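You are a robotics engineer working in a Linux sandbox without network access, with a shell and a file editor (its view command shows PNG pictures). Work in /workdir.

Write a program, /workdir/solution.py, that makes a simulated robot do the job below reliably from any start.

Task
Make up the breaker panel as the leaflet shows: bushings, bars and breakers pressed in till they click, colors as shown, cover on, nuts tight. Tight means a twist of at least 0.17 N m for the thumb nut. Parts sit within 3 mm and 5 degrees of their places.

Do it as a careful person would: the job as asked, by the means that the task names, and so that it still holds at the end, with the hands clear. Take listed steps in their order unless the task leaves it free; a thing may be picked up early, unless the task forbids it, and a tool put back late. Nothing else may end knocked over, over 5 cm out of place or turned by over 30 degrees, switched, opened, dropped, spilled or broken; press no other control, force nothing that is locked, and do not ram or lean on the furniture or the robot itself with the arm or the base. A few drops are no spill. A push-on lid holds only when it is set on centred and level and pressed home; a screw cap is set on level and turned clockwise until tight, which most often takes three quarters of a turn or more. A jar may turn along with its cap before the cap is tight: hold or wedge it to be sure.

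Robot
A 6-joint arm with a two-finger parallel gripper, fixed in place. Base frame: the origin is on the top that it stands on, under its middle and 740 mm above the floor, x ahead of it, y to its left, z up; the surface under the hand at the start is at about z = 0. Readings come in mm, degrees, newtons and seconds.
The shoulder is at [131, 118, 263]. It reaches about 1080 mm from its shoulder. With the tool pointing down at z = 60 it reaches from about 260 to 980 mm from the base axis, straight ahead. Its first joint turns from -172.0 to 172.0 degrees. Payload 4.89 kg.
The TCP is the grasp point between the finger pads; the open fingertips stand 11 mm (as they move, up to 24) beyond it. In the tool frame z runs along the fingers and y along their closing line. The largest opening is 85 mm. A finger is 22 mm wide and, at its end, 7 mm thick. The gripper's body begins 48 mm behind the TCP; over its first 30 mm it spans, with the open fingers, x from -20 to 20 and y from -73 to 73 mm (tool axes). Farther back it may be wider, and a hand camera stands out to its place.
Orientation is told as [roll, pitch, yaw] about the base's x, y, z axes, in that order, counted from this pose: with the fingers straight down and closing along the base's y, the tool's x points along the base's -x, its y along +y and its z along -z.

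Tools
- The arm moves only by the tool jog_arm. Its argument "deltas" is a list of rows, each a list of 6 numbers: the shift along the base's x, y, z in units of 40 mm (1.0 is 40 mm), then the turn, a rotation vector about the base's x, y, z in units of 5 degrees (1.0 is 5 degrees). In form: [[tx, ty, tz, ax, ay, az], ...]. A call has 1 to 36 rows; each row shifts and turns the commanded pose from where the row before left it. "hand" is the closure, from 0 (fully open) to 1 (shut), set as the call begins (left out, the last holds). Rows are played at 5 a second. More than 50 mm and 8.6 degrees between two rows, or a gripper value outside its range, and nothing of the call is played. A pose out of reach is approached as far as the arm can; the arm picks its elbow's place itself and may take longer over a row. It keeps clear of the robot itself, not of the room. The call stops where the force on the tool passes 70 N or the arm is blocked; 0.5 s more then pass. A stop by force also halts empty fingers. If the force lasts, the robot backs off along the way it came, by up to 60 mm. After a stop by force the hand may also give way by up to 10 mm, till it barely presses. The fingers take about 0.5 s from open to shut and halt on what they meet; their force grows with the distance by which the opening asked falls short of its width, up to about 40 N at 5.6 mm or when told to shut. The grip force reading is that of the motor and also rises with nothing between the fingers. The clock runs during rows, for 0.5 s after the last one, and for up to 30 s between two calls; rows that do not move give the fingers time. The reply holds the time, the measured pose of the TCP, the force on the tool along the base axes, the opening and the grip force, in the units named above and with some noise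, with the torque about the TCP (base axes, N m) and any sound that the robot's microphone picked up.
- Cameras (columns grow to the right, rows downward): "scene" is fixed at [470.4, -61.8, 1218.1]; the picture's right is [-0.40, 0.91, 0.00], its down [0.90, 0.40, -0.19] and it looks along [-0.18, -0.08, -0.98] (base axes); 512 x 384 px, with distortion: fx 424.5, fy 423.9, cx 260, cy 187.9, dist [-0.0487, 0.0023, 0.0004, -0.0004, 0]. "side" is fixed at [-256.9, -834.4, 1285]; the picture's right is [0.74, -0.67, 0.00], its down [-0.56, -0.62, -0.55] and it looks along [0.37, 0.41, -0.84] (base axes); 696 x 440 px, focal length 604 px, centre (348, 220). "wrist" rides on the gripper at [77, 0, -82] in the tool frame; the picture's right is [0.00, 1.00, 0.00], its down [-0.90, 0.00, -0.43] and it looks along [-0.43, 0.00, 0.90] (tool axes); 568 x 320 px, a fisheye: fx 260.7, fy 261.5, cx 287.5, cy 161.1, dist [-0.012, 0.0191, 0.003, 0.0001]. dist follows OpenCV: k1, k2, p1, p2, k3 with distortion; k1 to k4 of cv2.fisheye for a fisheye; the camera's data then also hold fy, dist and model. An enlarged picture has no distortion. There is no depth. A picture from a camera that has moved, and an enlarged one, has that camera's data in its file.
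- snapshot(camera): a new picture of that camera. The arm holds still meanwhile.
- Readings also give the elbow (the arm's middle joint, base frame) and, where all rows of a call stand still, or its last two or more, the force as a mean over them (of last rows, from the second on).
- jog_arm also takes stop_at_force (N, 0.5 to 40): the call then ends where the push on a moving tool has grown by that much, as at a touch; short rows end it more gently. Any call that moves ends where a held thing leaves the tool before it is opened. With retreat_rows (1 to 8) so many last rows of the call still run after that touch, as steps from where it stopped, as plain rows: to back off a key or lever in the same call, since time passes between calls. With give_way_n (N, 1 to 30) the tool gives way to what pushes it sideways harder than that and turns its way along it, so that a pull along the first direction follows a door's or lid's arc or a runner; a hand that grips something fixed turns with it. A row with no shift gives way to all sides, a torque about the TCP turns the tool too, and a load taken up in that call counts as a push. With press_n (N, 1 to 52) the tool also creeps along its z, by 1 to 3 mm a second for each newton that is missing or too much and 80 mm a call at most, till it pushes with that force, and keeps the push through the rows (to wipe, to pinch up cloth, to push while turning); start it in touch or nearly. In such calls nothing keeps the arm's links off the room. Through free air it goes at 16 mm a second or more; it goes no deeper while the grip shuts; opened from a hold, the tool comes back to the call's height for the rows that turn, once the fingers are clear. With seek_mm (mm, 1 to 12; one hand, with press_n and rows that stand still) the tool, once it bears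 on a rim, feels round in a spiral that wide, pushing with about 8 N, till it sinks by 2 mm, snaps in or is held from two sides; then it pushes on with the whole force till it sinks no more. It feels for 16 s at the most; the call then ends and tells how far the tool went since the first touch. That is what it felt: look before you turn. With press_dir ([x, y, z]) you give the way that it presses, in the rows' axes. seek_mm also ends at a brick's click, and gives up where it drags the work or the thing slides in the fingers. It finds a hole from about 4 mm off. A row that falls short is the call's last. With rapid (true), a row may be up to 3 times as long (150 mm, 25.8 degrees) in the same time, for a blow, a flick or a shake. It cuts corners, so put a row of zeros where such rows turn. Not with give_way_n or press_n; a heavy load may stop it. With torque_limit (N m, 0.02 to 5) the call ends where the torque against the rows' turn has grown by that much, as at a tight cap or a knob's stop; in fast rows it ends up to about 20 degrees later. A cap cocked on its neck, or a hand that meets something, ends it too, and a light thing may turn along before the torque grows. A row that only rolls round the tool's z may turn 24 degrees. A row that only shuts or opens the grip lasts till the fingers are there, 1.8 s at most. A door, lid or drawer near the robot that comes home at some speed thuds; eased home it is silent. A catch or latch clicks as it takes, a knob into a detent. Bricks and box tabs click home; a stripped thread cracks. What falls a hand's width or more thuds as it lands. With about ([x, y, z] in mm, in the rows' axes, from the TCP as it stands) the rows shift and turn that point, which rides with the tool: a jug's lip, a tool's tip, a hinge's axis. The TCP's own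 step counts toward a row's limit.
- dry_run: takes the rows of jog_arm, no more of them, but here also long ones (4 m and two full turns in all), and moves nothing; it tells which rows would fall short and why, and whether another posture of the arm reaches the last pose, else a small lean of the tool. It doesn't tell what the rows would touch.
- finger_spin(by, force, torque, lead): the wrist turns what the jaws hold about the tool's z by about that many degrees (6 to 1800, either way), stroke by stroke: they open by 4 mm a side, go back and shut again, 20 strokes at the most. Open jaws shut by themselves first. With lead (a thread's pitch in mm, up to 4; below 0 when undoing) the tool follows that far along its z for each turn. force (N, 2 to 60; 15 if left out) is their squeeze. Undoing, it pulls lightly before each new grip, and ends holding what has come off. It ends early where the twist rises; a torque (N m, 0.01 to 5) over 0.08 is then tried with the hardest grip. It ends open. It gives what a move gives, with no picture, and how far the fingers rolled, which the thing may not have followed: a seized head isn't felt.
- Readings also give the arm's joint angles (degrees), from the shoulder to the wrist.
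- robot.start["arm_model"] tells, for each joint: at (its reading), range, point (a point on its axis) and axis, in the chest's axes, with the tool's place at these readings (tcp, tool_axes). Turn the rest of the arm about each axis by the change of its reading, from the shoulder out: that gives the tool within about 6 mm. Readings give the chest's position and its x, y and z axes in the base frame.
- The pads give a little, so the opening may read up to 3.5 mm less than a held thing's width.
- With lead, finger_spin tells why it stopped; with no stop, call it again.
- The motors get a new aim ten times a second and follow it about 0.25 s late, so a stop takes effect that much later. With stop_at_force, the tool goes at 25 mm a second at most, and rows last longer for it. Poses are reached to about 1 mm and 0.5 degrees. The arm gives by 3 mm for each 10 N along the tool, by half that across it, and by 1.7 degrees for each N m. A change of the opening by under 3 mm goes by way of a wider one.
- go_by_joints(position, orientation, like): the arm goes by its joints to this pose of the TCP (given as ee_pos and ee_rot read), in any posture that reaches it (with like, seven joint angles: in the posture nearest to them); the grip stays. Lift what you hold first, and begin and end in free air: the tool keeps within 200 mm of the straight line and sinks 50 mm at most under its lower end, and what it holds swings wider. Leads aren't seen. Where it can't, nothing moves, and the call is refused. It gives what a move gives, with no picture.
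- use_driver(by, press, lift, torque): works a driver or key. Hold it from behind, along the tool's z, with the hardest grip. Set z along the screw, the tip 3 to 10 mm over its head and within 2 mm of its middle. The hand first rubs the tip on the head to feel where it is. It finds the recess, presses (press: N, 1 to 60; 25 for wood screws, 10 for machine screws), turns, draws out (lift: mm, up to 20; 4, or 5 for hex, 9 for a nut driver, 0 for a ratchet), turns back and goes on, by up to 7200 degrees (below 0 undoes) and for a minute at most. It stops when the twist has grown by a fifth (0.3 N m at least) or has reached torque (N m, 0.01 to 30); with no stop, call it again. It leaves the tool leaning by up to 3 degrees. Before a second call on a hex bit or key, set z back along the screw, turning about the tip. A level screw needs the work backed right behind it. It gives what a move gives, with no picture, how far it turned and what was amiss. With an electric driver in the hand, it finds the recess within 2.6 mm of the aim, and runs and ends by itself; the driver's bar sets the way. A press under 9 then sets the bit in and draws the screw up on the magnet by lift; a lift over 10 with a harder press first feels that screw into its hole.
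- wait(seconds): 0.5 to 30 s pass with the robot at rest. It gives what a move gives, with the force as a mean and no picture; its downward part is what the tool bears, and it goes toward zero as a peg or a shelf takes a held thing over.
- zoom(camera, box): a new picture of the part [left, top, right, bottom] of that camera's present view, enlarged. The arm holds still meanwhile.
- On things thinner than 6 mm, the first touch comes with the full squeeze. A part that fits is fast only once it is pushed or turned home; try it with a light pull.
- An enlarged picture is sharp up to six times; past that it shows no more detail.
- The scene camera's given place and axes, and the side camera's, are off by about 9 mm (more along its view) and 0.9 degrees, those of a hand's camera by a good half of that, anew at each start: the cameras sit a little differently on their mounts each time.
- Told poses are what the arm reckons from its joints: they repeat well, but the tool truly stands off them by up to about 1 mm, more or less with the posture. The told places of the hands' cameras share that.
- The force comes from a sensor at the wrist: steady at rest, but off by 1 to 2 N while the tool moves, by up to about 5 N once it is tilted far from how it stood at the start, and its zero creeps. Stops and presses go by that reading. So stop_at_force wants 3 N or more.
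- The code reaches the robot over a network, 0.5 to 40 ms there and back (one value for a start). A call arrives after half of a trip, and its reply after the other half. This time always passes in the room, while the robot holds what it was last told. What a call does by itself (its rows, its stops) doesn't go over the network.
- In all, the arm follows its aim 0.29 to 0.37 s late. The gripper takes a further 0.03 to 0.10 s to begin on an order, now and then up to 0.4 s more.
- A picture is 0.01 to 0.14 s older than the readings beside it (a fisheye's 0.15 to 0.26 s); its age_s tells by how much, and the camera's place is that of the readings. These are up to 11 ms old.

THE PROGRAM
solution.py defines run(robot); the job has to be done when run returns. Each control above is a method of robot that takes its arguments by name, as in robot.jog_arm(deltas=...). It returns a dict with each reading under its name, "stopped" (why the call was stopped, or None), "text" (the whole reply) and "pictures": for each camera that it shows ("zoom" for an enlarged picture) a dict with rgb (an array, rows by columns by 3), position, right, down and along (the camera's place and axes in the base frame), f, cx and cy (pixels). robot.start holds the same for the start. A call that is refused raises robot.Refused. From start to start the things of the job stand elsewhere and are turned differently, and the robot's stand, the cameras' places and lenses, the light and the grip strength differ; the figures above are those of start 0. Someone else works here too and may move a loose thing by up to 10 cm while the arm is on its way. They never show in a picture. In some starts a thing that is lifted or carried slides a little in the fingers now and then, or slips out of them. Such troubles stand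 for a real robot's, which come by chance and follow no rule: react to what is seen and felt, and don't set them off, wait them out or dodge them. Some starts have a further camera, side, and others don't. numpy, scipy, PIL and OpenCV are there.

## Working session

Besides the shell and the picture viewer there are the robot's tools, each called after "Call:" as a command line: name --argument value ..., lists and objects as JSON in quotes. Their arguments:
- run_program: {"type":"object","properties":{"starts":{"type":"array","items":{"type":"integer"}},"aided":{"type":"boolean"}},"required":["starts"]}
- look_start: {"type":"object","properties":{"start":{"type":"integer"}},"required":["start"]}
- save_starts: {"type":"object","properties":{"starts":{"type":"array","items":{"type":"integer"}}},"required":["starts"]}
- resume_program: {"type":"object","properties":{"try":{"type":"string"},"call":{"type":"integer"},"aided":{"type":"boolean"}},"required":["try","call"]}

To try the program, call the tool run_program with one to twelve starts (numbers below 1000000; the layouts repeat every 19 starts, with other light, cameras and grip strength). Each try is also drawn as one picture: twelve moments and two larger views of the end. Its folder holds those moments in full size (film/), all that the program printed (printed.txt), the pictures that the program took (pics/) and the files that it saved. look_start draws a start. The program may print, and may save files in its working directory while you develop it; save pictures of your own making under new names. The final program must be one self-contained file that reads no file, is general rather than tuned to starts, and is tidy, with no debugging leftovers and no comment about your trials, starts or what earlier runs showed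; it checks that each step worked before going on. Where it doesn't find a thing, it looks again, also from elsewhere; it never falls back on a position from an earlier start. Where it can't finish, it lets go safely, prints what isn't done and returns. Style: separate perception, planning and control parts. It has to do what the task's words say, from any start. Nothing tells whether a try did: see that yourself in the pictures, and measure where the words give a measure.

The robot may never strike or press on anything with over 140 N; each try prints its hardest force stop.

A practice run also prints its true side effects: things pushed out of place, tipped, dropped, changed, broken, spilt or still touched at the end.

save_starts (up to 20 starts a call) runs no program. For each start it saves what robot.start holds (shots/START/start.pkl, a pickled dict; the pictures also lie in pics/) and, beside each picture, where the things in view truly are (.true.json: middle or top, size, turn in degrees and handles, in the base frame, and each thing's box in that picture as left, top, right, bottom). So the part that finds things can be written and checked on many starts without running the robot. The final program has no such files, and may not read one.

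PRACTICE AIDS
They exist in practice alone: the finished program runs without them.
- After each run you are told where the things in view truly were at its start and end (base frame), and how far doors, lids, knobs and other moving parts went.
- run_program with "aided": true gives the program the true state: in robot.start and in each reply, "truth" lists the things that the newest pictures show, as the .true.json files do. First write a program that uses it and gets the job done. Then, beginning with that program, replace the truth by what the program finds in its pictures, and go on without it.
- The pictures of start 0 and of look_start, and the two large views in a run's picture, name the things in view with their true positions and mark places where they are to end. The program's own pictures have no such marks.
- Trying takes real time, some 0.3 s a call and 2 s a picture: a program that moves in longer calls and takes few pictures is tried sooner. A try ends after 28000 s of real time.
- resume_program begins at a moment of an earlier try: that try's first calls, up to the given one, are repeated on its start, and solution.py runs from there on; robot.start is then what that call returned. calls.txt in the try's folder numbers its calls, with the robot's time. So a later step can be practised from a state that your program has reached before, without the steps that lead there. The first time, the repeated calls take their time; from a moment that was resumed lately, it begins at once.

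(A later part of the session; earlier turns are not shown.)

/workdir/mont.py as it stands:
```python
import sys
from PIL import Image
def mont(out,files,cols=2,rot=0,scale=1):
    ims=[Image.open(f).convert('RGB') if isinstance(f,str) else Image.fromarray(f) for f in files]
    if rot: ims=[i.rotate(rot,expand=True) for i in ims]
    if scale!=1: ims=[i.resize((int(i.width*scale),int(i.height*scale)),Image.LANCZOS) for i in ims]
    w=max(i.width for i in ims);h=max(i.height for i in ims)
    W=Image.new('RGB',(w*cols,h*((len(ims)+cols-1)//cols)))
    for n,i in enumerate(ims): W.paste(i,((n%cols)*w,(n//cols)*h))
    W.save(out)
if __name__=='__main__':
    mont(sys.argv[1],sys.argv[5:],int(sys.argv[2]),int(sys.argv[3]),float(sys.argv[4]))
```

```bash
cd /workdir; cat src/d_planning.py src/e_control.py
```

```text
# ======================================================================================
# Planning
# ======================================================================================

SHOULDER = np.array([60.0, 0.0, 263.0])
UPPER_ARM, FOREARM, SIDE_STEP, WRIST, HAND = 425.0, 392.0, 134.0, 100.0, 242.0
JOINT_LIMITS = np.array([(-160, 160), (-50, 108), (15, 157.5), (-64, 270), (-165, 165), (-171, 171)], float)
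MAST_FOOT, MAST_RADIUS = np.array([-80.0, -173.0]), 48.0
HOVER = 90.0
WALK = np.linspace(0, 1, 6)[:, None]


def joints_for(pose, flipped):
    """The six joint angles for a pose of the tool, with the wrist flipped or not; None if out of range."""
    centre, sign = pose[:3, 3] - HAND * pose[:3, 2] - SHOULDER, -1 if flipped else 1
    radius = np.hypot(*centre[:2])
    if radius < SIDE_STEP + 20:
        return None
    pan = np.degrees(np.arctan2(centre[1], centre[0]) - np.arcsin(SIDE_STEP / radius))
    back = turn("z", -pan)[:3, :3]
    x_axis, y_axis, z_axis = (back @ pose[:3, :3]).T
    link = np.arctan2(sign * z_axis[0], sign * z_axis[2]) - np.pi / 2
    along = np.array([np.sin(link), 0, np.cos(link)])
    out, _, up = back @ centre - WRIST * along
    cosine = (out ** 2 + up ** 2 - UPPER_ARM ** 2 - FOREARM ** 2) / (2 * UPPER_ARM * FOREARM)
    if abs(cosine) > 1:
        return None
    elbow = np.arccos(cosine)
    lift = np.arctan2(out, up) - np.arctan2(FOREARM * np.sin(elbow), UPPER_ARM + FOREARM * cosine)
    pitch = (np.degrees(lift + elbow - link) + 166) % 360 - 76
    joints = np.array([pan, np.degrees(lift), np.degrees(elbow), pitch, sign * np.degrees(np.arccos(z_axis[1])),
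                       np.degrees(np.arctan2(along @ y_axis, -along @ x_axis))])
    return joints if np.all((joints >= JOINT_LIMITS[:, 0]) & (joints <= JOINT_LIMITS[:, 1])) else None


def posture(joints):
    """The tool's pose, and the arm's links from the base outward as rows of balls (x, y, z, radius)."""
    lift, elbow, pitch, swing, roll = np.radians(joints[1:])
    plane, side = turn("z", joints[0])[:3, :3], turn("z", joints[0])[:3, 1]

    def ray(angle):
        return plane @ [np.sin(angle), 0, np.cos(angle)]

    link = lift + elbow + np.pi / 2 - pitch
    bend = SHOULDER + UPPER_ARM * ray(lift)
    wrist = bend + FOREARM * ray(lift + elbow)
    centre = wrist + SIDE_STEP * side + WRIST * ray(link)
    z_axis = np.cos(swing) * side + np.sin(swing) * ray(link + np.pi / 2)
    x_axis = -np.cos(roll) * ray(link) - np.sin(roll) * np.cross(z_axis, ray(link))
    pose = shift(*(centre + HAND * z_axis))
    pose[:3, :3] = np.c_[x_axis, np.cross(z_axis, x_axis), z_axis]
    middle = (bend + wrist) / 2 + 7 * side
    links = [(SHOULDER - 150 * UP, SHOULDER, 72), (SHOULDER, SHOULDER + 160 * side, 62),
             (SHOULDER + 138 * side, bend + 138 * side, 54), (bend + 27 * side, bend + 147 * side, 55),
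             (bend + 7 * side, middle, 38), (middle, wrist + 7 * side, 38), (wrist - 13 * side, wrist + 127 * side, 40),
             (centre - 110 * ray(link), centre, 42), (centre - 25 * z_axis, centre + 80 * z_axis, 42)]
    return pose, np.array([np.c_[start + WALK * (end - start), np.full(len(WALK), radius)] for start, end, radius in links])


def solids(shape):
    """A shape's boxes, with each drum as three boxes turned against each other."""
    found = [(np.eye(4), *box) for box in shape.boxes]
    for (radius, bottom, top), angle in itertools.product(shape.drums, (0, 60, 120)):
        found.append((turn("z", angle), np.array([-radius, -0.58 * radius, bottom]), np.array([radius, 0.58 * radius, top])))
    return found


class Space:
    """Tells how far the arm, with its hand open so wide and what it holds, stays from the things around it."""

    def __init__(self, things, opening, load=None):
        boxes = [(inverse(pose @ place), low, high) for shape, pose in things for place, low, high in solids(shape)]
        self.frames, self.lows, self.highs = (np.array(column) for column in zip(*boxes))
        self.hand = np.vstack([gripper_shape(opening).points, CAMERA_HOUSING.points])
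        if load is not None:
            self.hand = np.vstack([self.hand, apply(load[1], load[0].points[::2])])

    def distances(self, points, chosen=slice(None)):
        frames = self.frames[chosen]
        local = points @ frames[:, :3, :3].transpose(0, 2, 1) + frames[:, None, :3, 3]
        outside = np.maximum(np.maximum(self.lows[chosen, None] - local, local - self.highs[chosen, None]), 0)
        return np.sqrt((outside ** 2).sum(2))

    def clearance(self, joints):
        if joints is None:
            return -1.0
        pose, links = posture(joints)
        hand, outer, inner = apply(pose, self.hand), links[3:].reshape(-1, 4), links[:7].reshape(-1, 4)
        if (np.linalg.norm(outer[:, :2] - MAST_FOOT, axis=1) - outer[:, 3]).min() < MAST_RADIUS:
            return -1.0
        if (np.linalg.norm(hand[::9, None] - inner[:, :3], axis=2) - inner[:, 3]).min() < 15:
            return -1.0
        return float(min((self.distances(outer[:, :3]) - outer[:, 3]).min() - 8, self.hand_gap(pose)))

    def hand_gap(self, pose):
        hand = apply(pose, self.hand)
        return float(self.distances(hand, self.distances(hand[::25]).min(1) < 110).min(initial=60))

    def gap(self, pose, flipped):
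        return self.clearance(joints_for(pose, flipped))

    def lifted(self, pose, height):
        """The pose, raised if need be till the hand and its load are wholly above a height."""
        return raised(pose, max(0.0, height - apply(pose, self.hand)[:, 2].min()))

    def route(self, start, goal, flipped):
        """Legs, each a list of poses, that lead up, across by the joints and down to the goal; None if there are none."""
        for margin, height in itertools.product((20, 8), (95, 125, 155, 190, 230, 280, 340, 410)):
            ends = [self.lifted(pose, height) for pose in (start, goal)]
            first, last = (joints_for(pose, flipped) for pose in ends)
            if first is None or last is None:
                continue
            count = int(max(apart(*ends)[0] / 22, np.abs(last - first).max() / 4)) + 2
            across = [first + share * (last - first) for share in np.linspace(0, 1, count)]
            upright = [raised(low, dz) for low, high in zip((start, goal), ends) for dz in np.arange(30, high[2, 3] - low[2, 3], 30)]
            if all(self.clearance(joints) >= margin for joints in across) and all(self.gap(pose, flipped) >= 3 for pose in upright):
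                return [[ends[0]], [posture(joints)[0] for joints in across], [goal]]
        return None


def camera_station(target, distance, azimuth, slant):
    """The tool's pose at which the camera looks at a target, heading along the azimuth and slanted from straight down."""
    pose = turn("z", azimuth) @ turn("y", 25.4 - slant) @ TOOL_DOWN
    camera = pose @ CAMERA_IN_TOOL
    pose[:3, 3] = np.asarray(target) - distance * camera[:3, 2] - camera[:3, 3]
    return pose


def bearing(point):
    return float(np.degrees(np.arctan2(point[1] - SHOULDER[1], point[0] - SHOULDER[0])))


def grip(kind, yaw, lean=0.0, along=0.0):
    """The tool's pose in a part's frame. It closes along y at yaw 0 and leans about its closing line."""
    height = kind.grip_height + 9 * abs(np.sin(np.radians(lean)))
    return (shift(kind.grip_offset, along, height) @ turn("z", yaw) @ turn("y", lean) @ TOOL_DOWN
            @ shift(z=-fingertip_reach(kind.grip_width)))


def tool_for(goal, held, kind, near):
    """The tool's pose that brings a held part to a goal; of the equal ones, the nearest to a given pose."""
    angles = np.arange(0, 360, kind.period or 1)
    return min((goal @ turn("z", angle) @ inverse(held) for angle in angles), key=lambda pose: -np.trace(pose[:3, :3].T @ near[:3, :3]))


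@dataclass(eq=False)
class Step:
    """A part's place in the panel's frame, and how the tool best stands when it brings the part there."""
    kind: Kind
    label: str
    place: np.ndarray
    yaw: float
    lean: float = 0.0
    done: bool = False


def list_steps(breakers):
    steps = [Step(FEEDER_BUSHING, "in hole 1", shift(*HOLES[0], FLOOR_Z - 7), -143, 22)]
    steps += [Step(CABLE_BUSHING, f"in hole {n + 1}", shift(*HOLES[n], FLOOR_Z - 7), 0) for n in (1, 2, 3)]
    steps += [Step(CABLE_BUSHING, "in hole 5", shift(*HOLES[4], FLOOR_Z - 7), -44, -25)]
    steps += [Step(kind, "in its seat", shift(*seat, FLOOR_Z), -90) for kind, seat in zip((NEUTRAL_BAR, GROUND_BAR), BAR_SEATS)]
    slot = 0
    for kind in breakers:
        steps.append(Step(kind, f"in slot {slot + 1}", shift(0, SLOT_Y[slot:slot + kind.slots].mean(), DECK_Z), -90))
        slot += kind.slots
    steps.append(Step(COVER, "on the studs", shift(z=COVER_Z), -90))
    return steps + [Step(NUT, f"on the {side} stud", shift(0, y, COVER_Z + 2), yaw)
                    for side, y, yaw in (("left", STUD_Y, 90), ("right", -STUD_Y, -90))]


@dataclass
class Transfer:
    """How a part gets to a goal: the tool's pose in the part's frame and at the goal, and the side that the wrist is on."""
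    grasp: np.ndarray
    place: np.ndarray
    flipped: bool
    cost: float


def grasp_choices(step):
    """Triples of a cost, a grasp and the matching pose of the tool in the frame of the place."""
    kind = step.kind
    if kind.period == 0:
        return [(0, grip(kind, yaw, step.lean), grip(kind, step.yaw, step.lean)) for yaw in range(0, 360, 15)]
    leans = {"bar": (0, 10, -10, 20, -20), "breaker": (0, 7, -7, 14, -14, 20, -20)}.get(kind.family, (0,))
    alongs = (0, 15, -15, 30, -30) if kind.family == "bar" else (0,)
    return [(0.5 * abs(lean) + 0.5 * abs(along) + 0.02 * abs(wrap(yaw + spin - step.yaw)),
             grip(kind, yaw, lean, along), turn("z", spin) @ grip(kind, yaw, lean, along))
            for yaw, lean, along, spin in itertools.product((90, -90), leans, alongs, range(0, 360, int(kind.period)))]


def plan_transfer(part, step, goal, space, place_space, flipped):
    """The cheapest way to take a part and bring it to a goal, or None. `flipped` is the wrist's side as it stands."""
    def gap(room, pose, side, depth):
        return min(room.gap(raised(pose, depth), side), room.gap(room.lifted(raised(pose, HOVER), 115), side))

    transfers = []
    for (cost, grasp, local), side in itertools.product(grasp_choices(step), (False, True)):
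        start, end = joints_for(part.pose @ grasp, side), joints_for(goal @ local, side)
        if start is None or end is None or gap(place_space, goal @ local, side, 45) <= 0:
            continue
        room = gap(space, part.pose @ grasp, side, 0)
        if room > 1.5:
            cost += 3 * (side != flipped) + 3 * max(0, 12 - room) + 0.01 * abs(end[5] - start[5])
            transfers.append(Transfer(grasp, goal @ local, side, cost))
    return min(transfers, key=lambda transfer: transfer.cost, default=None)


# ======================================================================================
# Control
# ======================================================================================

class Trouble(Exception):
    """A step did not work out."""


STILL = [0.0] * 6
ROW_UNITS = np.array([40.0] * 3 + [5.0] * 3)


def rows_along(poses, pace):
    """Rows of at most `pace` mm along a chain of poses, with a gentle start and end."""
    lengths = [max(distance / pace, angle / 7.0, 1e-6) for distance, angle in map(apart, poses, poses[1:])]
    marks = np.r_[0, np.cumsum(lengths)]
    shares = np.ones(int(marks[-1]) + 2 if marks[-1] > 1 else 1)
    shares[[0, -1]] = 0.5
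    stops = np.minimum(np.r_[0, np.cumsum(shares)] * marks[-1] / shares.sum(), marks[-1])
    chain = np.array(poses)
    places = np.array([np.interp(stops, marks, column) for column in chain[:, :3, 3].T]).T
    turns = Slerp(marks, Rotation.from_matrix(chain[:, :3, :3]))(stops)
    return (np.c_[np.diff(places, axis=0), (turns[1:] * turns[:-1].inv()).as_rotvec(degrees=True)] / ROW_UNITS).tolist()


def closure(opening):
    return float(np.clip(1 - opening / 85.5, 0, 1))


class Arm:
    """The robot's controls, in terms of poses. It keeps the last reading and notes the sounds."""

    def __init__(self, robot):
        self.robot, self.reading, self.lens = robot, robot.start, Lens()
        self.fisheye = robot.start["pictures"]["wrist"]
        self.offsets, self.sounds = [], []

    @property
    def told_pose(self):
        return shift(*self.reading["ee_pos"]) @ turn("xyz", self.reading["ee_rot"]) @ TOOL_DOWN

    @property
    def offset(self):
        """By how much the camera's told places differ from the tool's; the pictures' frame is the one used."""
        return np.median(self.offsets, axis=0) if self.offsets else np.zeros(3)

    @property
    def pose(self):
        return shift(*self.offset) @ self.told_pose

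    @property
    def opening(self):
        return self.reading["grip_width"]

    @property
    def flipped(self):
        return self.reading["joint angles"][5] < 0

    def call(self, control, **arguments):
        try:
            self.reading = getattr(self.robot, control)(**arguments)
        except self.robot.Refused as refusal:
            raise Trouble(f"{control} was refused: {refusal}")
        self.sounds += [line for line in self.reading["text"].splitlines() if line.startswith("heard")]
        return self.reading["stopped"]

    def heard(self, *words):
        return any(word in sound for sound in self.sounds for word in words)

    def jog(self, rows, **options):
        """Play rows; returns why they were stopped, or None."""
        for start in range(0, len(rows), 36):
            stopped = self.call("jog_arm", deltas=rows[start:start + 36], **options)
            if stopped:
                return stopped
        return None

    def follow(self, legs, pace=45.0, **options):
        """Pass through free air along legs of poses, and check the arrival."""
        rows, here = [], self.pose
        for leg in legs:
            if max(apart(here, leg[-1])) > 0.2:
                rows += rows_along([here, *leg], pace) + [STILL]
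                here = leg[-1]
        stopped = self.jog(rows or [STILL], **options)
        distance, angle = apart(self.pose, here)
        if stopped or distance > 6 or angle > 3:
            raise Trouble(f"the arm fell short by {distance:.0f} mm ({stopped or 'out of reach'})")

    def move(self, goal, pace=45.0, **options):
        self.follow([[goal]], pace, **options)

    def rise(self, height, pace=30.0):
        self.move(raised(self.pose, height), pace)

    def settle(self, goal, tolerance=0.4):
        """Trim away what the joints' friction leaves of a move."""
        for _ in range(4):
            error = difference(self.pose, goal)
            if np.hypot(*error[:2]) < tolerance and abs(error[2]) < 1 and np.abs(error[3:]).max() < 0.5:
                break
            self.jog([(0.6 * error / ROW_UNITS).tolist()])

    def touch(self, goal, force, pace=4.0):
        """Move slowly toward a goal; true if something was touched on the way."""
        return bool(self.jog(rows_along([self.pose, goal], pace), stop_at_force=force))

    def press(self, force, seconds=1.0, **options):
        return self.jog([STILL] * round(5 * seconds), press_n=force, press_dir=[0, 0, -1], **options)

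    def ease(self):
        """Take the push off what the hand presses on."""
        if self.reading["force"][2] > 3:
            self.jog(rows_along([self.pose, raised(self.pose, 0.3 * self.reading["force"][2])], 10))

    def set_opening(self, opening):
        self.jog([STILL] * 2, hand=closure(opening))

    def flip(self, goal, joints):
        self.call("go_by_joints", position=(goal[:3, 3] - self.offset).tolist(), like=np.insert(joints, 2, 0).tolist(),
                  orientation=Rotation.from_matrix((goal @ TOOL_DOWN)[:3, :3]).as_euler("xyz", degrees=True).tolist())

    def picture(self, target, radius):
        """An enlarged view of the things within a radius of a point, taken with the arm at rest."""
        for _ in range(3):
            self.call("wait", seconds=0.5)
            local = apply(inverse(self.pose @ CAMERA_IN_TOOL), target)
            distance, size = np.linalg.norm(local), np.array(self.fisheye["rgb"].shape[1::-1])
            half = min(np.arctan(radius / distance) * self.fisheye["f"], size[1] / 2)
            middle = unit(local[:2]) * np.arccos(local[2] / distance) * self.fisheye["f"] + [self.fisheye["cx"], self.fisheye["cy"]]
            middle = np.clip(middle, half, size - half)
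            reply = self.robot.zoom(camera="wrist", box=[int(edge) for edge in np.r_[middle - half, middle + half]])
            view = View(reply["pictures"]["zoom"], self.lens, distance)
            drift = difference(self.told_pose @ CAMERA_IN_TOOL, view.told)
            self.offsets.append(drift[:3])
            if np.linalg.norm(drift[:3] - self.offset) < 0.7 and np.linalg.norm(drift[3:]) < 0.25:
                break
        view.screen(gripper_shape(self.opening), self.pose)
        return view
```

```bash
cd /workdir; cat src/f_job.py; cat build.py harness.py
```

```text
# ======================================================================================
# The job
# ======================================================================================

TABLE = Shape().box((-1500, 1500), (-1500, 1500), (-50, 0))
PANEL_BLOCK = Shape(40.0).box((-97, 111), (-165, 165), (0, RIM_Z))
SURVEY_STATIONS = [(340, -75), (590, -80), (590, -56), (340, -33), (590, -32), (590, -8), (590, 16), (360, 35)]
CALIBRATION_STATIONS = [(-70, 250, -90, 25), (70, 250, -90, 25), (70, 260, 0, 0), (-70, 260, 0, 15),
                        (-40, 270, 70, 25), (-20, 370, -45, 0)]


class Job:
    def __init__(self, robot):
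        self.arm = Arm(robot)
        self.panel = self.leaflet = self.load = None
        self.steps, self.loose, self.fitted = [], [], []

    # ---- what stands where ----

    @property
    def table(self):
        return shift(z=0 if self.panel is None else self.panel[2, 3])

    def fixtures(self):
        known = [(PEDESTAL, np.eye(4)), (PANEL, self.panel), (LEAFLET, self.leaflet)]
        return [(shape, pose) for shape, pose in known if pose is not None]

    def space(self, opening=None, without=None, table=True):
        things = [(TABLE, self.table)] * table + self.fixtures()
        things += [(part.kind.shape, part.pose) for part in self.loose + self.fitted if part is not without]
        if self.panel is not None:
            things.append((PANEL_BLOCK, self.panel))
        return Space(things, self.arm.opening if opening is None else opening, self.load)

    # ---- getting about ----

    def hub(self, flipped):
        """A pose over the panel at which the wrist has room to flip."""
        place = apply(self.panel, [45, 0, 250])
        return shift(*place) @ turn("z", bearing(place) - 25 + 180 * flipped) @ TOOL_DOWN

    def travel(self, goal, flipped=False, opening=None):
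        arm = self.arm
        if flipped != arm.flipped:
            self.travel(self.hub(arm.flipped), arm.flipped)
            arm.flip(self.hub(flipped), joints_for(self.hub(flipped), flipped))
        legs = self.space(max(arm.opening, opening or 0)).route(arm.pose, goal, flipped)
        if legs is None:
            raise Trouble("no clear way for the arm")
        arm.follow(legs, 32.0 if self.load else 45.0, **({} if opening is None else {"hand": closure(opening)}))

    def look(self, target, radius, distance, azimuth, slant):
        """A view of a point from the wished station, or from the nearest one that the arm can take."""
        space = self.space(85)
        changes = itertools.product((0, 40, 90, 160, 240), (0, 20, -20, 45, -45, 90, -90, 135, -135), (0, 12, -12, -25))
        for farther, around, steeper in sorted(changes, key=lambda c: c[0] + abs(c[1]) + 3 * abs(c[2])):
            station = camera_station(target, distance + farther, azimuth + around, slant + steeper)
            eye = (station @ CAMERA_IN_TOOL)[:3, 3]
            if any(shape.hides(apply(inverse(pose), [target + 0.1 * (eye - target)]), apply(inverse(pose), eye))[0] for shape, pose in self.fixtures()):
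                continue
            for flipped in {self.arm.flipped, False}:
                if space.gap(station, flipped) >= 25:
                    self.travel(station, flipped, 85)
                    return self.screened(self.arm.picture(target, radius))
        raise Trouble("no station to look from")

    def screened(self, view):
        view.screen(PEDESTAL, np.eye(4))
        return view

    # ---- finding things ----

    def survey_views(self):
        views = []
        for radius, azimuth in SURVEY_STATIONS:
            target = apply(shift(*SHOULDER[:2]) @ turn("z", azimuth), [radius, 0, 0])
            views.append(self.look(target, 260, 520, azimuth, 3))
        return views

    def prepare(self):
        """Find the panel, calibrate the camera on it, read the leaflet and take stock of the parts."""
        arm = self.arm
        arm.move(raised(arm.pose, max(0, 400 - arm.pose[2, 3])))
        views = self.survey_views()
        arm.lens.balance(views)
        _, self.panel = find_panel(views)
        _, self.leaflet = find_leaflet(views, self.panel)
        close = [self.look(apply(self.panel, [-10, y, DECK_Z]), 130, distance, heading(self.panel) + azimuth, slant)
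                 for y, distance, azimuth, slant in CALIBRATION_STATIONS]
        self.panel = calibrate(close, arm.lens, self.panel)
        _, self.leaflet = find_leaflet(views, self.panel)
        view = self.look(apply(self.leaflet, LEAFLET_VIEW_MIDDLE), 85, 280, heading(self.leaflet), 35)
        self.leaflet, order = read_leaflet(view, self.leaflet)
        self.steps = list_steps(order)
        self.take_stock(views)

    def take_stock(self, views):
        for view in views:
            view.screen(PANEL_BLOCK, self.panel)
            view.screen(LEAFLET, self.leaflet)
        wanted = [step.kind for step in self.steps if not step.done]
        self.loose = find_parts(views, wanted, self.table, self.panel[:3, 3], 620)

    def inspect(self, part):
        """Look at a loose part from where the hand stands; true if it lies about where it was thought to."""
        view = self.screened(self.arm.picture(part.middle, part.kind.radius + 30))
        seen = refit(view, part.kind, part.pose)
        if seen.score < 0.6:
            seen = max([seen] + find_parts([view], [part.kind], self.table, part.middle, 25), key=lambda one: one.score)
        if seen.score < 0.45:
            return False
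        part.pose, part.score = seen.pose, seen.score
        return True

    # ---- taking and bringing ----

    def plan(self, step):
        """The part for a step that is easiest to take, and how to take it."""
        kind, choices = step.kind, []
        place_space = Space(self.fixtures(), kind.grip_width)
        for part in self.loose:
            if part.kind is kind:
                space = self.space(kind.grip_width + 18, without=part, table=False)
                transfer = plan_transfer(part, step, self.panel @ step.place, space, place_space, self.arm.flipped)
                if transfer:
                    choices.append((transfer.cost + 0.01 * apart(part.pose, self.panel)[0], part, transfer))
        return min(choices, key=lambda choice: choice[0], default=(0, None, None))[1:]

    def pick(self, part, transfer):
        arm, kind = self.arm, part.kind
        opening = kind.grip_width + 18
        self.travel(self.space(opening).lifted(raised(part.pose @ transfer.grasp, HOVER), 95), transfer.flipped, opening)
        if not self.inspect(part):
            raise Trouble(f"the {kind.name} is no longer where it was")
        tool = part.pose @ transfer.grasp
        self.lower(tool)
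        arm.set_opening(0)
        if kind.family == "bar" and arm.opening > 6:
            arm.set_opening(kind.grip_width + 3.5)
            arm.touch(raised(tool, -6), 4, pace=1.5)
            arm.set_opening(0)
        if abs(arm.opening - kind.grip_width) > 3.5:
            raise Trouble(f"the fingers missed the {kind.name}")
        held = inverse(arm.pose) @ part.pose
        held[1, 3] -= apply(held, transfer.grasp[:3, 3])[1]
        self.loose.remove(part)
        self.load = (kind.shape, held)
        self.seen = self.look_in_hand(kind, held)
        self.draw_clear()

    def draw_clear(self):
        """Bring a part that reaches under the robot's pedestal out from under it."""
        arm, space = self.arm, Space([(PEDESTAL, np.eye(4))], self.arm.opening, self.load)
        for dx in (0, 20, 40, 60, 90):
            if all(space.hand_gap(shift(dx, 0, dz) @ arm.pose) > 10 for dz in (50, 75, 100)):
                break
        if dx:
            arm.follow([[raised(arm.pose, 30)], [shift(dx, 0, 30) @ arm.pose]], 15)

    def look_in_hand(self, kind, guess):
        arm = self.arm
        view = arm.picture(apply(arm.pose @ guess, [kind.grip_offset, 0, kind.bounds[1, 2] / 2]), min(kind.radius, 60) + 18)
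        seen = find_in_hand(view, kind, arm.pose, guess)
        if seen is None:
            raise Trouble(f"the {kind.name} sits askew in the fingers")
        return seen

    def lower(self, tool):
        """Come straight down to a pose, minding what is in the way."""
        arm = self.arm
        arm.move(raised(tool, arm.pose[2, 3] - tool[2, 3]))
        if arm.touch(tool, 7):
            raise Trouble("the hand met something on its way down")
        arm.settle(tool)

    def bring(self, step, transfer):
        """Carry the held part over its place; returns the tool's pose that puts it there."""
        arm, kind, goal = self.arm, step.kind, self.panel @ step.place
        self.travel(self.space().lifted(tool_for(goal, self.load[1], kind, transfer.place), 110), transfer.flipped)
        held, seen = self.load[1], self.look_in_hand(kind, self.seen)
        distance, angle = apart(self.seen, seen)
        if distance > 1.0 or angle > 1.5:
            held, self.seen = seen @ inverse(self.seen) @ held, seen
        self.load = (kind.shape, held)
        return tool_for(goal, held, kind, transfer.place)

    def let_go(self, width):
        arm = self.arm
        arm.ease()
        arm.set_opening(width + 7)
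        self.load = None
        if arm.touch(self.space().lifted(arm.pose, 105), 12):
            raise Trouble("the hand caught on something on its way up")

    # ---- fitting ----

    def click_in(self, tool):
        """Press what is under the hand down to where the tool's pose says, and make sure that it clicks."""
        arm = self.arm
        arm.sounds.clear()
        arm.touch(raised(tool, -5), 12, pace=2.5)
        for seek in (2.5, 4.0):
            if not arm.heard("snap"):
                arm.press(18, **({"seek_mm": seek} if arm.pose[2, 3] - tool[2, 3] > 2.5 else {}))
        if not arm.heard("snap"):
            raise Trouble("it didn't click")

    def fit_bushing(self, step, tool):
        self.lower(raised(tool, 11))
        self.click_in(tool)
        self.let_go(step.kind.grip_width)

    def fit_bar(self, step, tool):
        """The wall keeps the holding hand from going all the way down: it leans, lets the bar drop in and then presses on it."""
        arm, goal = self.arm, self.panel @ step.place
        tool = goal @ turn("y", 5) @ inverse(goal) @ tool
        self.lower(raised(tool, 11))
        arm.sounds.clear()
        if arm.touch(raised(tool, 4), 4, pace=1.5) and arm.pose[2, 3] - tool[2, 3] > 6.5:
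            arm.press(6, seek_mm=2.5)
        arm.set_opening(step.kind.grip_width + 4.5)
        self.load = None
        tool[:3, 3] = apply(goal, [0, 0, 22]) - fingertip_reach(0) * tool[:3, 2]
        arm.move(raised(tool, 14), 10)
        arm.set_opening(0)
        if not arm.heard("snap"):
            self.click_in(tool)
        self.let_go(0)

    def fit_breaker(self, step, tool):
        """It comes down a little aside, to clear its neighbour."""
        self.lower(raised(shift(*self.panel[:3, 1] * -2) @ tool, 24))
        self.arm.move(raised(tool, 22), 3)
        self.arm.settle(raised(tool, 22))
        self.click_in(tool)
        self.let_go(step.kind.grip_width + 3)

    def fit_cover(self, step, tool):
        self.lower(raised(tool, 23))

    def attempt(self, step):
        part, transfer = self.plan(step)
        self.pick(part, transfer)
        tool = self.bring(step, transfer)
        getattr(self, "fit_" + step.kind.family)(step, tool)
        self.fitted.append(Part(step.kind, self.panel @ step.place))
        step.done = True
"""build.py            -> final solution.py
   build.py exp.py [state.pkl] -> dev solution.py"""
import sys,glob,pickle,base64
s=''.join(open(f).read() for f in sorted(glob.glob('/workdir/src/[a-g]_*.py')))
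if len(sys.argv)>1:
    s+=open('/workdir/harness.py').read()
    if len(sys.argv)>2: s+='STATE = pickle.loads(%r)\n'%open(glob.glob(sys.argv[2])[0],'rb').read(); print('resume at',pickle.load(open(glob.glob(sys.argv[2])[0],'rb'))['call'])
    else: s+='STATE = None\n'
    s+='FISH = %r\n'%open('/workdir/runs/013_start7/fish.pkl','rb').read()
    s+=open(sys.argv[1]).read()
compile(s,'solution.py','exec'); open('/workdir/solution.py','w').write(s)


# ---------------------------------------------------------------- dev harness
import pickle, time, os, sys, traceback
np.set_printoptions(suppress=True, linewidth=200, precision=2)
LOG = open('log.txt', 'w')
def log(*a): print(*a, file=LOG, flush=True)
def fmt(p): return f'{p[:3,3].round(2)} {Rotation.from_matrix(p[:3,:3]).as_euler("xyz",degrees=True).round(1)}'
class Spy:
    def __init__(s, r):
        s.r = r; s.start = r.start; s.Refused = r.Refused; s.n = STATE['call'] if STATE else 0; s.t0 = time.time()
        if STATE:
            s.start = dict(r.wait(seconds=0.5)); s.n += 1
            s.start['pictures'] = {'wrist': dict(pickle.loads(FISH), rgb=np.zeros((320, 568, 3)))}
        s.last = s.start
    def __getattr__(s, name):
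        def f(**k):
            s.n += 1
            who = '<'.join(fr.name for fr in traceback.extract_stack()[::-1][1:7] if fr.name not in ('call', 'jog', 'follow', 'run', '<module>', '<listcomp>'))
            try: r = getattr(s.r, name)(**k)
            except Exception as e: log(s.n, name, 'REFUSED', e); raise
            if name in ('zoom', 'snapshot'):
                if 'wrist' in s.start.get('pictures', {}) and not os.path.exists('fish.pkl'): pickle.dump({a: b for a, b in s.start['pictures']['wrist'].items() if a != 'rgb'}, open('fish.pkl', 'wb'))
                d = dict(r); d['last'] = {a: b for a, b in s.last.items() if a != 'pictures'}; d['who'] = who
                pickle.dump(d, open(f'z{s.n:04d}.pkl', 'wb')); log(s.n, name, who, k.get('box'))
            elif name != 'dry_run':
                s.last = r
                o = {a: (len(b) if a == 'deltas' else round(b, 2) if isinstance(b, float) else b) for a, b in k.items() if a not in ('press_dir', 'like', 'position', 'orientation')}
                x = [l for l in r['text'].split('\n') if not l.startswith(('joint', 'elbow', 'chest', 'ee_', 'time', 'force:', 'ft_', 'grip', 'mean force'))]
                log(s.n, name[:3], who[:44], str(o).replace("'", ''), f"t{r['time']:.0f}", r['ee_pos'], r['ee_rot'], 'F', r.get('mean force', r['force']), 'M', r['ft_torque'], 'w', r['grip_width'], ' | '.join(x))
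            return r
        return f
ALLK = {k.name: k for k in [COVER, NUT, FEEDER_BUSHING, CABLE_BUSHING, NEUTRAL_BAR, GROUND_BAR, *BREAKERS.values()]}
def save(job, name):
    d = dict(mount=job.arm.lens.mount, white=job.arm.lens.white, offsets=job.arm.offsets, panel=job.panel, leaflet=job.leaflet,
             order=[s.kind.name for s in job.steps if s.kind.slots], done=[s.done for s in job.steps], call=job.arm.robot.n,
             loose=[(p.kind.name, p.pose, p.score) for p in job.loose], fitted=[(p.kind.name, p.pose, p.score) for p in job.fitted],
             load=job.load and ([k.name for k in ALLK.values() if k.shape is job.load[0]][0], job.load[1]), seen=getattr(job, 'seen', None))
    pickle.dump(d, open(f'state_{name}.pkl', 'wb')); log('SAVED', name, 'at call', d['call'], 'real', round(time.time() - job.arm.robot.t0))
def restore(job, d):
    job.arm.lens.mount, job.arm.lens.white, job.arm.offsets, job.panel, job.leaflet = (d[k] for k in ('mount', 'white', 'offsets', 'panel', 'leaflet'))
    job.steps = list_steps([ALLK[n] for n in d['order']])
    for s, x in zip(job.steps, d['done']): s.done = x
    job.loose = [Part(ALLK[n], p, s) for n, p, s in d['loose']]; job.fitted = [Part(ALLK[n], p, s) for n, p, s in d['fitted']]
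    job.seen = d.get('seen'); job.load = d.get('load') and (ALLK[d['load'][0]].shape, d['load'][1])
def part_in_panel(job):
    p = inverse(job.panel) @ job.arm.pose @ job.load[1]; return f'{p[:3,3].round(2)} tilt {tilt(p):.1f}'
def profile(job, n, step=1.0, limit=30):
    arm = job.arm; arm.call('wait', seconds=0.5); f0 = np.array(arm.reading['mean force'] if 'mean force' in arm.reading else arm.reading['force']); out = []
    for i in range(n):
        arm.sounds.clear(); arm.jog([[0, 0, -step / 40, 0, 0, 0], STILL, STILL])
        f = np.array(arm.reading.get('mean force', arm.reading['force'])) - f0
        z = (inverse(job.panel) @ arm.pose @ job.load[1])[2, 3]
        out.append(f'{z:.1f}:{f.round(0).astype(int).tolist()}' + ''.join(arm.sounds))
        if abs(f[2]) > limit: break
    print(' '.join(out).replace(', ', ','))
def held_picture(job, kind):
    return job.arm.picture(apply(job.arm.pose @ job.load[1], kind.bounds.mean(0)), min(kind.radius, 45) + 18)

_fih = find_in_hand
def find_in_hand(view, kind, tool, held):
    r = _fih(view, kind, tool, held); log('   IN HAND', kind.name, None if r is None else difference(held, r)); return r
_insp = Job.inspect
def inspect(self, part):
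    p = part.pose; r = _insp(self, part); log('   INSPECT', part.kind.name, r, round(part.score, 2), fmt(part.pose), difference(p, part.pose)[[0, 1, 5]]); return r
Job.inspect = inspect
```

```bash
cd /workdir; cat dev.py; echo ------; cat e4.py; echo -----; cat e5.py; echo -----; cat e6.py; echo ----; cat runs/020_start7/log.txt | cut -c1-260 | tail -60
```

```text
import glob,pickle,time,sys
for f in sorted(glob.glob('/workdir/src/[a-g]_*.py')): exec(compile(open(f).read(),f,'exec'))
from mont import mont
from off import L
np.set_printoptions(suppress=True,linewidth=170,precision=2)
def toolpose(r): return shift(*r['ee_pos'])@turn('xyz',r['ee_rot'])@TOOL_DOWN
def view(run,name,lens,dist):
    p=L(run,name); return View(p,lens,dist,[(gripper_shape(p['last']['grip_width']),toolpose(p['last'])),(PEDESTAL,np.eye(4))])
def draw(v,items,im=None):
    im=(np.clip(v.rgb/v.lens.white*170,0,255)*(.6+.4*(v.weights()>0)[...,None])).astype('u1').copy() if im is None else im
    for sh,pose in items:
        for u in v.project(visible_outline(v,sh,pose)[0]): cv2.circle(im,(int(u[0]*16),int(u[1]*16)),14,(0,255,0),-1,cv2.LINE_AA,4)
    return im
def fmt(p): return f'{p[:3,3].round(2)} {heading(p):.2f}'
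ALLK = {k.name: k for k in [COVER, NUT, FEEDER_BUSHING, CABLE_BUSHING, NEUTRAL_BAR, GROUND_BAR, *BREAKERS.values()]}
def state(run,name):
    d=pickle.load(open(glob.glob(f'/workdir/runs/{run}*/state_{name}.pkl')[0],'rb')); d['lens']=Lens(d['mount'],d['white']); d['off']=np.median(d['offsets'],0); return d
def zview(run,n,d,point=None,dist=None):
    p=L(run,f'z{n:04d}'); T=shift(*d['off'])@toolpose(p['last'])
    v=View(p,d['lens'],dist or np.linalg.norm(np.array(p['position'])-(apply(T,point) if point is not None else 0)),[(gripper_shape(p['last']['grip_width']),T),(PEDESTAL,np.eye(4))]); return v,T
------
def run(robot):
    job = Job(Spy(robot)); restore(job, STATE); arm = job.arm
    for i, step in enumerate(job.steps[:-3]):
        if step.done: continue
        log('STEP', i, step.kind.name)
        try: job.attempt(step)
        except Trouble as t:
            log('TROUBLE', t); print(i, t)
            if arm.opening > 5 and job.load: raise
            job.load = None
        save(job, f's{i}')
-----
def run(robot):
    job = Job(Spy(robot)); restore(job, STATE); arm = job.arm
    step = job.steps[-3]
    part, T = job.plan(step); job.pick(part, T); tool = job.bring(step, T); save(job, 'overcover')
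    job.lower(raised(tool, 23)); print(part_in_panel(job))
    profile(job, 28, limit=12); print(part_in_panel(job), arm.opening)
    job.let_go(10); job.fitted.append(Part(COVER, job.panel @ step.place)); step.done = True
    v = job.look(apply(job.panel, [0, 0, 84]), 190, 330, 0, 10); p = refit(v, COVER, job.panel @ step.place); print(p.score, difference(job.panel @ step.place, p.pose))
    save(job, 'covered')
    step = job.steps[-1]
    part, T = job.plan(step); job.pick(part, T); tool = job.bring(step, T); save(job, 'overnut')
    job.lower(raised(tool, 19)); print(part_in_panel(job))
    profile(job, 20, limit=6); print(part_in_panel(job), arm.opening); save(job, 'onstud')
    arm.ease(); held_picture(job, NUT)
    for i in range(3):
        arm.call('finger_spin', by=360, lead=1.0, torque=0.25); print(arm.reading['text'].replace('\n', ' | ')[:900]); print(part_in_panel(job)); held_picture(job, NUT)
-----
def run(robot):
    job = Job(Spy(robot)); restore(job, STATE); arm = job.arm
    arm.ease(); arm.set_opening(30); job.load = None
    stud = job.panel @ shift(0, -STUD_Y, 0)
    start = stud @ shift(z=93.5 - 6.5) @ grip(NUT, -90 + 24)
    arm.move(start); arm.settle(start)
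    def height():
        v = arm.picture(apply(stud, [0, 0, 97]), 28); g = stud @ shift(z=90)
        q, ag = fit_outline([v], NUT.shape, g, g, (0, 0, 6, 0, 0, 0)); return round((inverse(stud) @ q)[2, 3], 2), round(ag, 2)
    print(height()); out = []
    for i in range(34):
        st = arm.jog([STILL] * 2 + [[0, 0, -0.1 / 40, 0, 0, -4]] * 4, hand=closure(20.4), torque_limit=0.15)
        out.append(f"{i}:{arm.reading['ft_torque'][2]}/{arm.reading['force'][2]}/{arm.opening}/{arm.reading['gripper_force']}/{arm.reading['ee_rot'][2]}" + ('STOP' if st else ''))
        back = difference(arm.pose, start)
        arm.jog([STILL] * 2 + [(back / 4 / ROW_UNITS).tolist()] * 4 if 0 else [STILL] * 2 + rows_along([arm.pose, start], 10), hand=closure(29.5))
        if i % 9 == 8: out.append(str(height()))
        if st: break
    print(' '.join(out), height()); save(job, 'snug')
    arm.set_opening(0); arm.call('wait', seconds=0.5); print(arm.reading['ft_torque']); out = []
    for i in range(24):
        arm.sounds.clear(); arm.jog([[0, 0, 0, 0, 0, -0.5], STILL, STILL]); out.append(f"{arm.reading['ee_rot'][2]}:{arm.reading['ft_torque'][2]}" + ''.join(arm.sounds))
    print(' '.join(out)); arm.set_opening(30); print(height())
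----
181 jog _run_code<_run_module_as_main {deltas: 6, hand: 0.76, torque_limit: 0.15} t331 [294.1, -343.1, 118.2] [-0.2, -0.3, -146.1] F [5.2, -1.1, 0.7] M [0.0, -0.06, 0.03] w 22.4 
182 jog _run_code<_run_module_as_main {deltas: 15, hand: 0.65} t335 [292.5, -341.4, 118.3] [-0.1, -0.2, -66.2] F [-1.7, 0.1, -0.7] M [-0.04, -0.28, -0.01] w 28.8 
183 jog _run_code<_run_module_as_main {deltas: 6, hand: 0.76, torque_limit: 0.15} t337 [294.3, -342.9, 118.3] [0.0, 0.1, -146.0] F [4.6, -1.8, -0.3] M [-0.1, -0.23, 0.01] w 22.4 
184 jog _run_code<_run_module_as_main {deltas: 15, hand: 0.65} t342 [292.5, -341.9, 119.6] [-0.1, -0.2, -66.1] F [0.0, 0.6, -1.0] M [-0.1, -0.05, -0.01] w 28.8 
185 jog _run_code<_run_module_as_main {deltas: 6, hand: 0.76, torque_limit: 0.15} t344 [294.0, -342.9, 119.3] [0.2, 0.0, -145.8] F [4.0, -2.1, -0.7] M [-0.05, -0.23, 0.02] w 22.4 
186 jog _run_code<_run_module_as_main {deltas: 15, hand: 0.65} t348 [292.4, -341.5, 119.1] [-0.3, -0.3, -66.2] F [0.1, 0.5, -0.2] M [-0.09, -0.02, -0.01] w 28.8 
187 jog _run_code<_run_module_as_main {deltas: 6, hand: 0.76, torque_limit: 0.15} t350 [294.9, -342.3, 118.8] [-0.3, -0.1, -146.2] F [5.7, -1.0, -0.7] M [-0.09, -0.18, 0.04] w 22.8 
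188 jog _run_code<_run_module_as_main {deltas: 15, hand: 0.65} t355 [291.8, -343.1, 118.4] [-0.1, -0.1, -66.1] F [0.3, 0.4, -0.3] M [-0.08, 0.0, -0.02] w 29.2 
189 jog _run_code<_run_module_as_main {deltas: 6, hand: 0.76, torque_limit: 0.15} t357 [293.2, -343.7, 118.4] [0.4, -0.1, -145.8] F [5.9, -3.4, -0.3] M [-0.19, -0.1, 0.04] w 22.0 
190 jog _run_code<_run_module_as_main {deltas: 15, hand: 0.65} t361 [292.4, -341.9, 119.1] [-0.3, -0.3, -66.1] F [-0.1, 0.0, -0.4] M [-0.03, -0.05, -0.01] w 28.8 
191 jog _run_code<_run_module_as_main {deltas: 6, hand: 0.76, torque_limit: 0.15} t364 [294.1, -343.3, 119.5] [-0.1, 0.0, -145.9] F [4.5, -2.4, 0.2] M [-0.08, -0.14, 0.05] w 22.8 
192 jog _run_code<_run_module_as_main {deltas: 15, hand: 0.65} t368 [292.5, -341.7, 119.3] [-0.3, -0.2, -66.2] F [-0.1, 0.0, -0.3] M [-0.02, -0.07, -0.01] w 29.6 
193 wai picture<height<_run_code {seconds: 0.5} t369 [292.5, -341.7, 119.0] [-0.3, -0.2, -66.2] F [-0.29, 0.31, -0.36] M [-0.05, -0.11, -0.01] w 29.6 
194 zoom picture<height<_run_code<_run_module_as_main [234, 161, 345, 272]
195 jog _run_code<_run_module_as_main {deltas: 6, hand: 0.76, torque_limit: 0.15} t372 [294.1, -343.0, 119.3] [0.1, -0.1, -146.0] F [5.5, -2.7, 0.5] M [-0.01, -0.11, 0.07] w 22.8 
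196 jog _run_code<_run_module_as_main {deltas: 15, hand: 0.65} t376 [292.3, -341.7, 118.2] [-0.3, 0.0, -66.2] F [-0.2, -0.4, -0.9] M [0.04, -0.08, 0.01] w 29.6 
197 jog _run_code<_run_module_as_main {deltas: 6, hand: 0.76, torque_limit: 0.15} t380 [294.2, -343.2, 118.6] [0.0, 0.3, -146.1] F [5.6, -1.6, 0.4] M [-0.12, -0.15, 0.0] w 22.8 
198 jog _run_code<_run_module_as_main {deltas: 15, hand: 0.65} t384 [292.4, -341.6, 118.1] [-0.5, -0.6, -66.0] F [-0.3, 0.0, -1.0] M [-0.03, -0.08, 0.0] w 29.6 
199 jog _run_code<_run_module_as_main {deltas: 6, hand: 0.76, torque_limit: 0.15} t386 [293.9, -343.1, 118.5] [0.0, -0.3, -145.7] F [4.4, -3.1, 0.7] M [-0.08, -0.18, 0.1] w 22.8 
200 jog _run_code<_run_module_as_main {deltas: 15, hand: 0.65} t391 [292.4, -341.8, 117.5] [-0.4, 0.0, -66.4] F [-0.1, 0.4, 0.0] M [-0.08, -0.05, 0.0] w 29.2 
201 jog _run_code<_run_module_as_main {deltas: 6, hand: 0.76, torque_limit: 0.15} t393 [293.8, -343.4, 117.8] [0.1, 0.1, -146.2] F [2.8, -4.2, 0.4] M [-0.24, -0.06, 0.02] w 22.8 
202 jog _run_code<_run_module_as_main {deltas: 15, hand: 0.65} t398 [292.5, -341.4, 118.3] [-0.4, -0.1, -66.2] F [-0.3, 0.1, -1.3] M [-0.02, -0.08, 0.0] w 29.2 
203 jog _run_code<_run_module_as_main {deltas: 6, hand: 0.76, torque_limit: 0.15} t400 [294.0, -343.4, 118.6] [-0.3, -0.1, -145.7] F [4.3, -3.2, -0.4] M [-0.01, -0.12, 0.1] w 22.8 
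204 jog _run_code<_run_module_as_main {deltas: 15, hand: 0.65} t405 [292.6, -341.4, 117.8] [-0.3, -0.1, -66.5] F [0.1, 0.1, -0.2] M [-0.02, -0.03, -0.02] w 29.2 
205 jog _run_code<_run_module_as_main {deltas: 6, hand: 0.76, torque_limit: 0.15} t407 [294.4, -343.1, 118.2] [0.1, 0.2, -146.1] F [5.3, -1.3, 0.8] M [-0.26, -0.18, 0.07] w 22.8 
206 jog _run_code<_run_module_as_main {deltas: 15, hand: 0.65} t411 [292.7, -342.0, 118.6] [-0.1, -0.2, -66.5] F [0.1, 0.3, -0.5] M [-0.06, -0.04, -0.01] w 29.2 
207 jog _run_code<_run_module_as_main {deltas: 6, hand: 0.76, torque_limit: 0.15} t414 [294.0, -343.4, 119.0] [0.0, 0.1, -146.0] F [1.3, -2.0, 0.5] M [-0.06, -0.2, 0.08] w 22.8 
208 jog _run_code<_run_module_as_main {deltas: 15, hand: 0.65} t418 [292.8, -341.6, 118.0] [-0.2, -0.3, -66.3] F [0.0, 0.4, -0.4] M [-0.06, -0.04, -0.01] w 29.2 
209 wai picture<height<_run_code {seconds: 0.5} t419 [292.8, -341.5, 118.0] [-0.2, -0.3, -66.3] F [0.07, 0.35, -0.42] M [-0.07, -0.01, 0.0] w 29.2 
210 zoom picture<height<_run_code<_run_module_as_main [233, 162, 345, 274]
SAVED snug at call 210 real 281
211 jog set_opening<_run_code {deltas: 2, hand: 1.0} t420 [293.6, -341.3, 118.1] [0.0, -0.3, -66.3] F [2.35, 1.04, -0.13] M [-0.01, -0.28, -0.04] w 22.8 
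212 wai _run_code<_run_module_as_main {seconds: 0.5} t421 [293.6, -341.3, 118.1] [0.0, -0.3, -66.3] F [3.07, 1.01, 0.21] M [0.16, -0.3, -0.06] w 22.8 
213 jog _run_code<_run_module_as_main {deltas: 3} t423 [293.6, -341.3, 118.0] [0.1, 0.0, -68.6] F [3.65, 3.22, 0.61] M [0.04, -0.04, 0.13] w 22.8 
214 jog _run_code<_run_module_as_main {deltas: 3} t424 [293.7, -341.2, 118.0] [0.1, -0.3, -70.9] F [4.17, 3.76, 0.77] M [0.05, -0.09, 0.07] w 22.8 
215 jog _run_code<_run_module_as_main {deltas: 3} t425 [293.8, -341.3, 118.0] [0.0, -0.1, -73.3] F [3.94, 3.31, 0.6] M [0.01, -0.02, 0.05] w 22.8 
216 jog _run_code<_run_module_as_main {deltas: 3} t427 [294.0, -341.5, 118.0] [0.0, -0.1, -75.9] F [3.95, 3.15, -0.29] M [0.04, -0.27, 0.04] w 22.4 
217 jog _run_code<_run_module_as_main {deltas: 3} t428 [294.1, -341.6, 118.0] [0.0, -0.2, -78.6] F [3.82, 2.05, -0.05] M [-0.1, -0.26, 0.08] w 22.4 
218 jog _run_code<_run_module_as_main {deltas: 3} t429 [294.1, -341.2, 117.9] [-0.1, -0.1, -80.9] F [3.84, 1.27, -0.3] M [0.15, -0.18, 0.09] w 22.0 
219 jog _run_code<_run_module_as_main {deltas: 3} t430 [294.1, -341.4, 117.9] [0.1, 0.1, -83.2] F [4.03, 3.32, 0.5] M [-0.1, -0.08, 0.21] w 22.4 
220 jog _run_code<_run_module_as_main {deltas: 3} t432 [294.3, -341.3, 117.9] [-0.1, -0.2, -85.9] F [4.26, 3.28, 0.34] M [0.07, -0.36, 0.12] w 22.4 
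221 jog _run_code<_run_module_as_main {deltas: 3} t433 [294.3, -341.5, 117.9] [0.1, 0.0, -88.1] F [3.38, 3.08, 0.3] M [-0.02, -0.15, 0.21] w 22.4 
222 jog _run_code<_run_module_as_main {deltas: 3} t434 [294.4, -341.3, 117.9] [0.0, -0.4, -90.7] F [7.24, 0.25, -0.1] M [-0.02, -0.4, 0.17] w 22.4 
223 jog _run_code<_run_module_as_main {deltas: 3} t436 [294.4, -341.3, 117.9] [0.2, -0.2, -93.3] F [7.11, 3.47, -0.32] M [-0.02, -0.23, 0.23] w 22.4 
224 jog _run_code<_run_module_as_main {deltas: 3} t437 [294.4, -341.5, 117.9] [0.2, 0.1, -95.7] F [6.95, 3.48, -0.3] M [-0.03, -0.22, 0.26] w 22.4 
225 jog _run_code<_run_module_as_main {deltas: 3} t438 [294.6, -341.1, 117.8] [0.2, -0.3, -98.4] F [8.35, 0.8, 0.26] M [0.13, 0.09, 0.23] w 22.8 
226 jog _run_code<_run_module_as_main {deltas: 3} t440 [294.6, -341.5, 117.8] [0.1, -0.2, -100.6] F [6.73, 2.01, -0.09] M [0.1, -0.39, 0.2] w 22.8 
227 jog _run_code<_run_module_as_main {deltas: 3} t441 [294.8, -341.3, 118.1] [0.0, -0.1, -103.3] F [7.29, 0.45, 0.09] M [0.02, -0.3, 0.19] w 22.8 
228 jog _run_code<_run_module_as_main {deltas: 3} t442 [294.8, -341.8, 118.1] [0.0, 0.0, -105.6] F [7.39, 2.72, -0.24] M [-0.02, -0.34, 0.11] w 22.8 
229 jog _run_code<_run_module_as_main {deltas: 3} t444 [294.5, -342.1, 117.9] [0.0, 0.0, -108.4] F [6.87, 0.38, -0.08] M [-0.12, -0.39, 0.2] w 22.8 
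230 jog _run_code<_run_module_as_main {deltas: 3} t445 [294.4, -342.4, 117.9] [0.0, 0.0, -110.9] F [7.04, -0.31, -0.58] M [-0.06, -0.16, 0.13] w 22.8 
231 jog _run_code<_run_module_as_main {deltas: 3} t446 [294.4, -342.6, 118.1] [0.0, -0.1, -113.3] F [6.81, -0.25, -0.49] M [0.01, -0.14, 0.12] w 22.8 
232 jog _run_code<_run_module_as_main {deltas: 3} t448 [294.6, -342.1, 118.1] [0.0, -0.2, -115.8] F [8.38, -1.39, -0.41] M [0.0, -0.13, 0.05] w 22.8 
233 jog _run_code<_run_module_as_main {deltas: 3} t449 [294.4, -342.5, 118.1] [0.0, -0.3, -118.6] F [7.89, -1.0, -0.54] M [0.02, -0.13, 0.02] w 22.4 
234 jog _run_code<_run_module_as_main {deltas: 3} t450 [294.5, -342.3, 118.1] [0.4, -0.2, -120.9] F [7.44, -2.37, -0.74] M [-0.05, -0.31, 0.08] w 22.4 
235 jog _run_code<_run_module_as_main {deltas: 3} t452 [294.4, -342.5, 118.1] [0.4, -0.4, -123.5] F [6.66, -2.11, -0.21] M [-0.15, -0.38, 0.14] w 22.0 
236 jog _run_code<_run_module_as_main {deltas: 3} t453 [294.5, -342.4, 118.1] [0.2, -0.1, -125.7] F [7.84, -2.12, -0.18] M [-0.19, -0.23, 0.24] w 22.4 
237 jog set_opening<_run_code {deltas: 2, hand: 0.65} t454 [294.6, -342.5, 118.1] [0.2, -0.1, -125.8] F [0.2, 0.3, -0.84] M [0.0, -0.03, -0.01] w 29.6 
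238 wai picture<height<_run_code {seconds: 0.5} t456 [294.6, -342.4, 118.1] [0.2, -0.1, -125.8] F [-0.03, 0.11, -0.84] M [-0.02, -0.04, 0.0] w 29.6 
239 zoom picture<height<_run_code<_run_module_as_main [231, 159, 343, 272]
```

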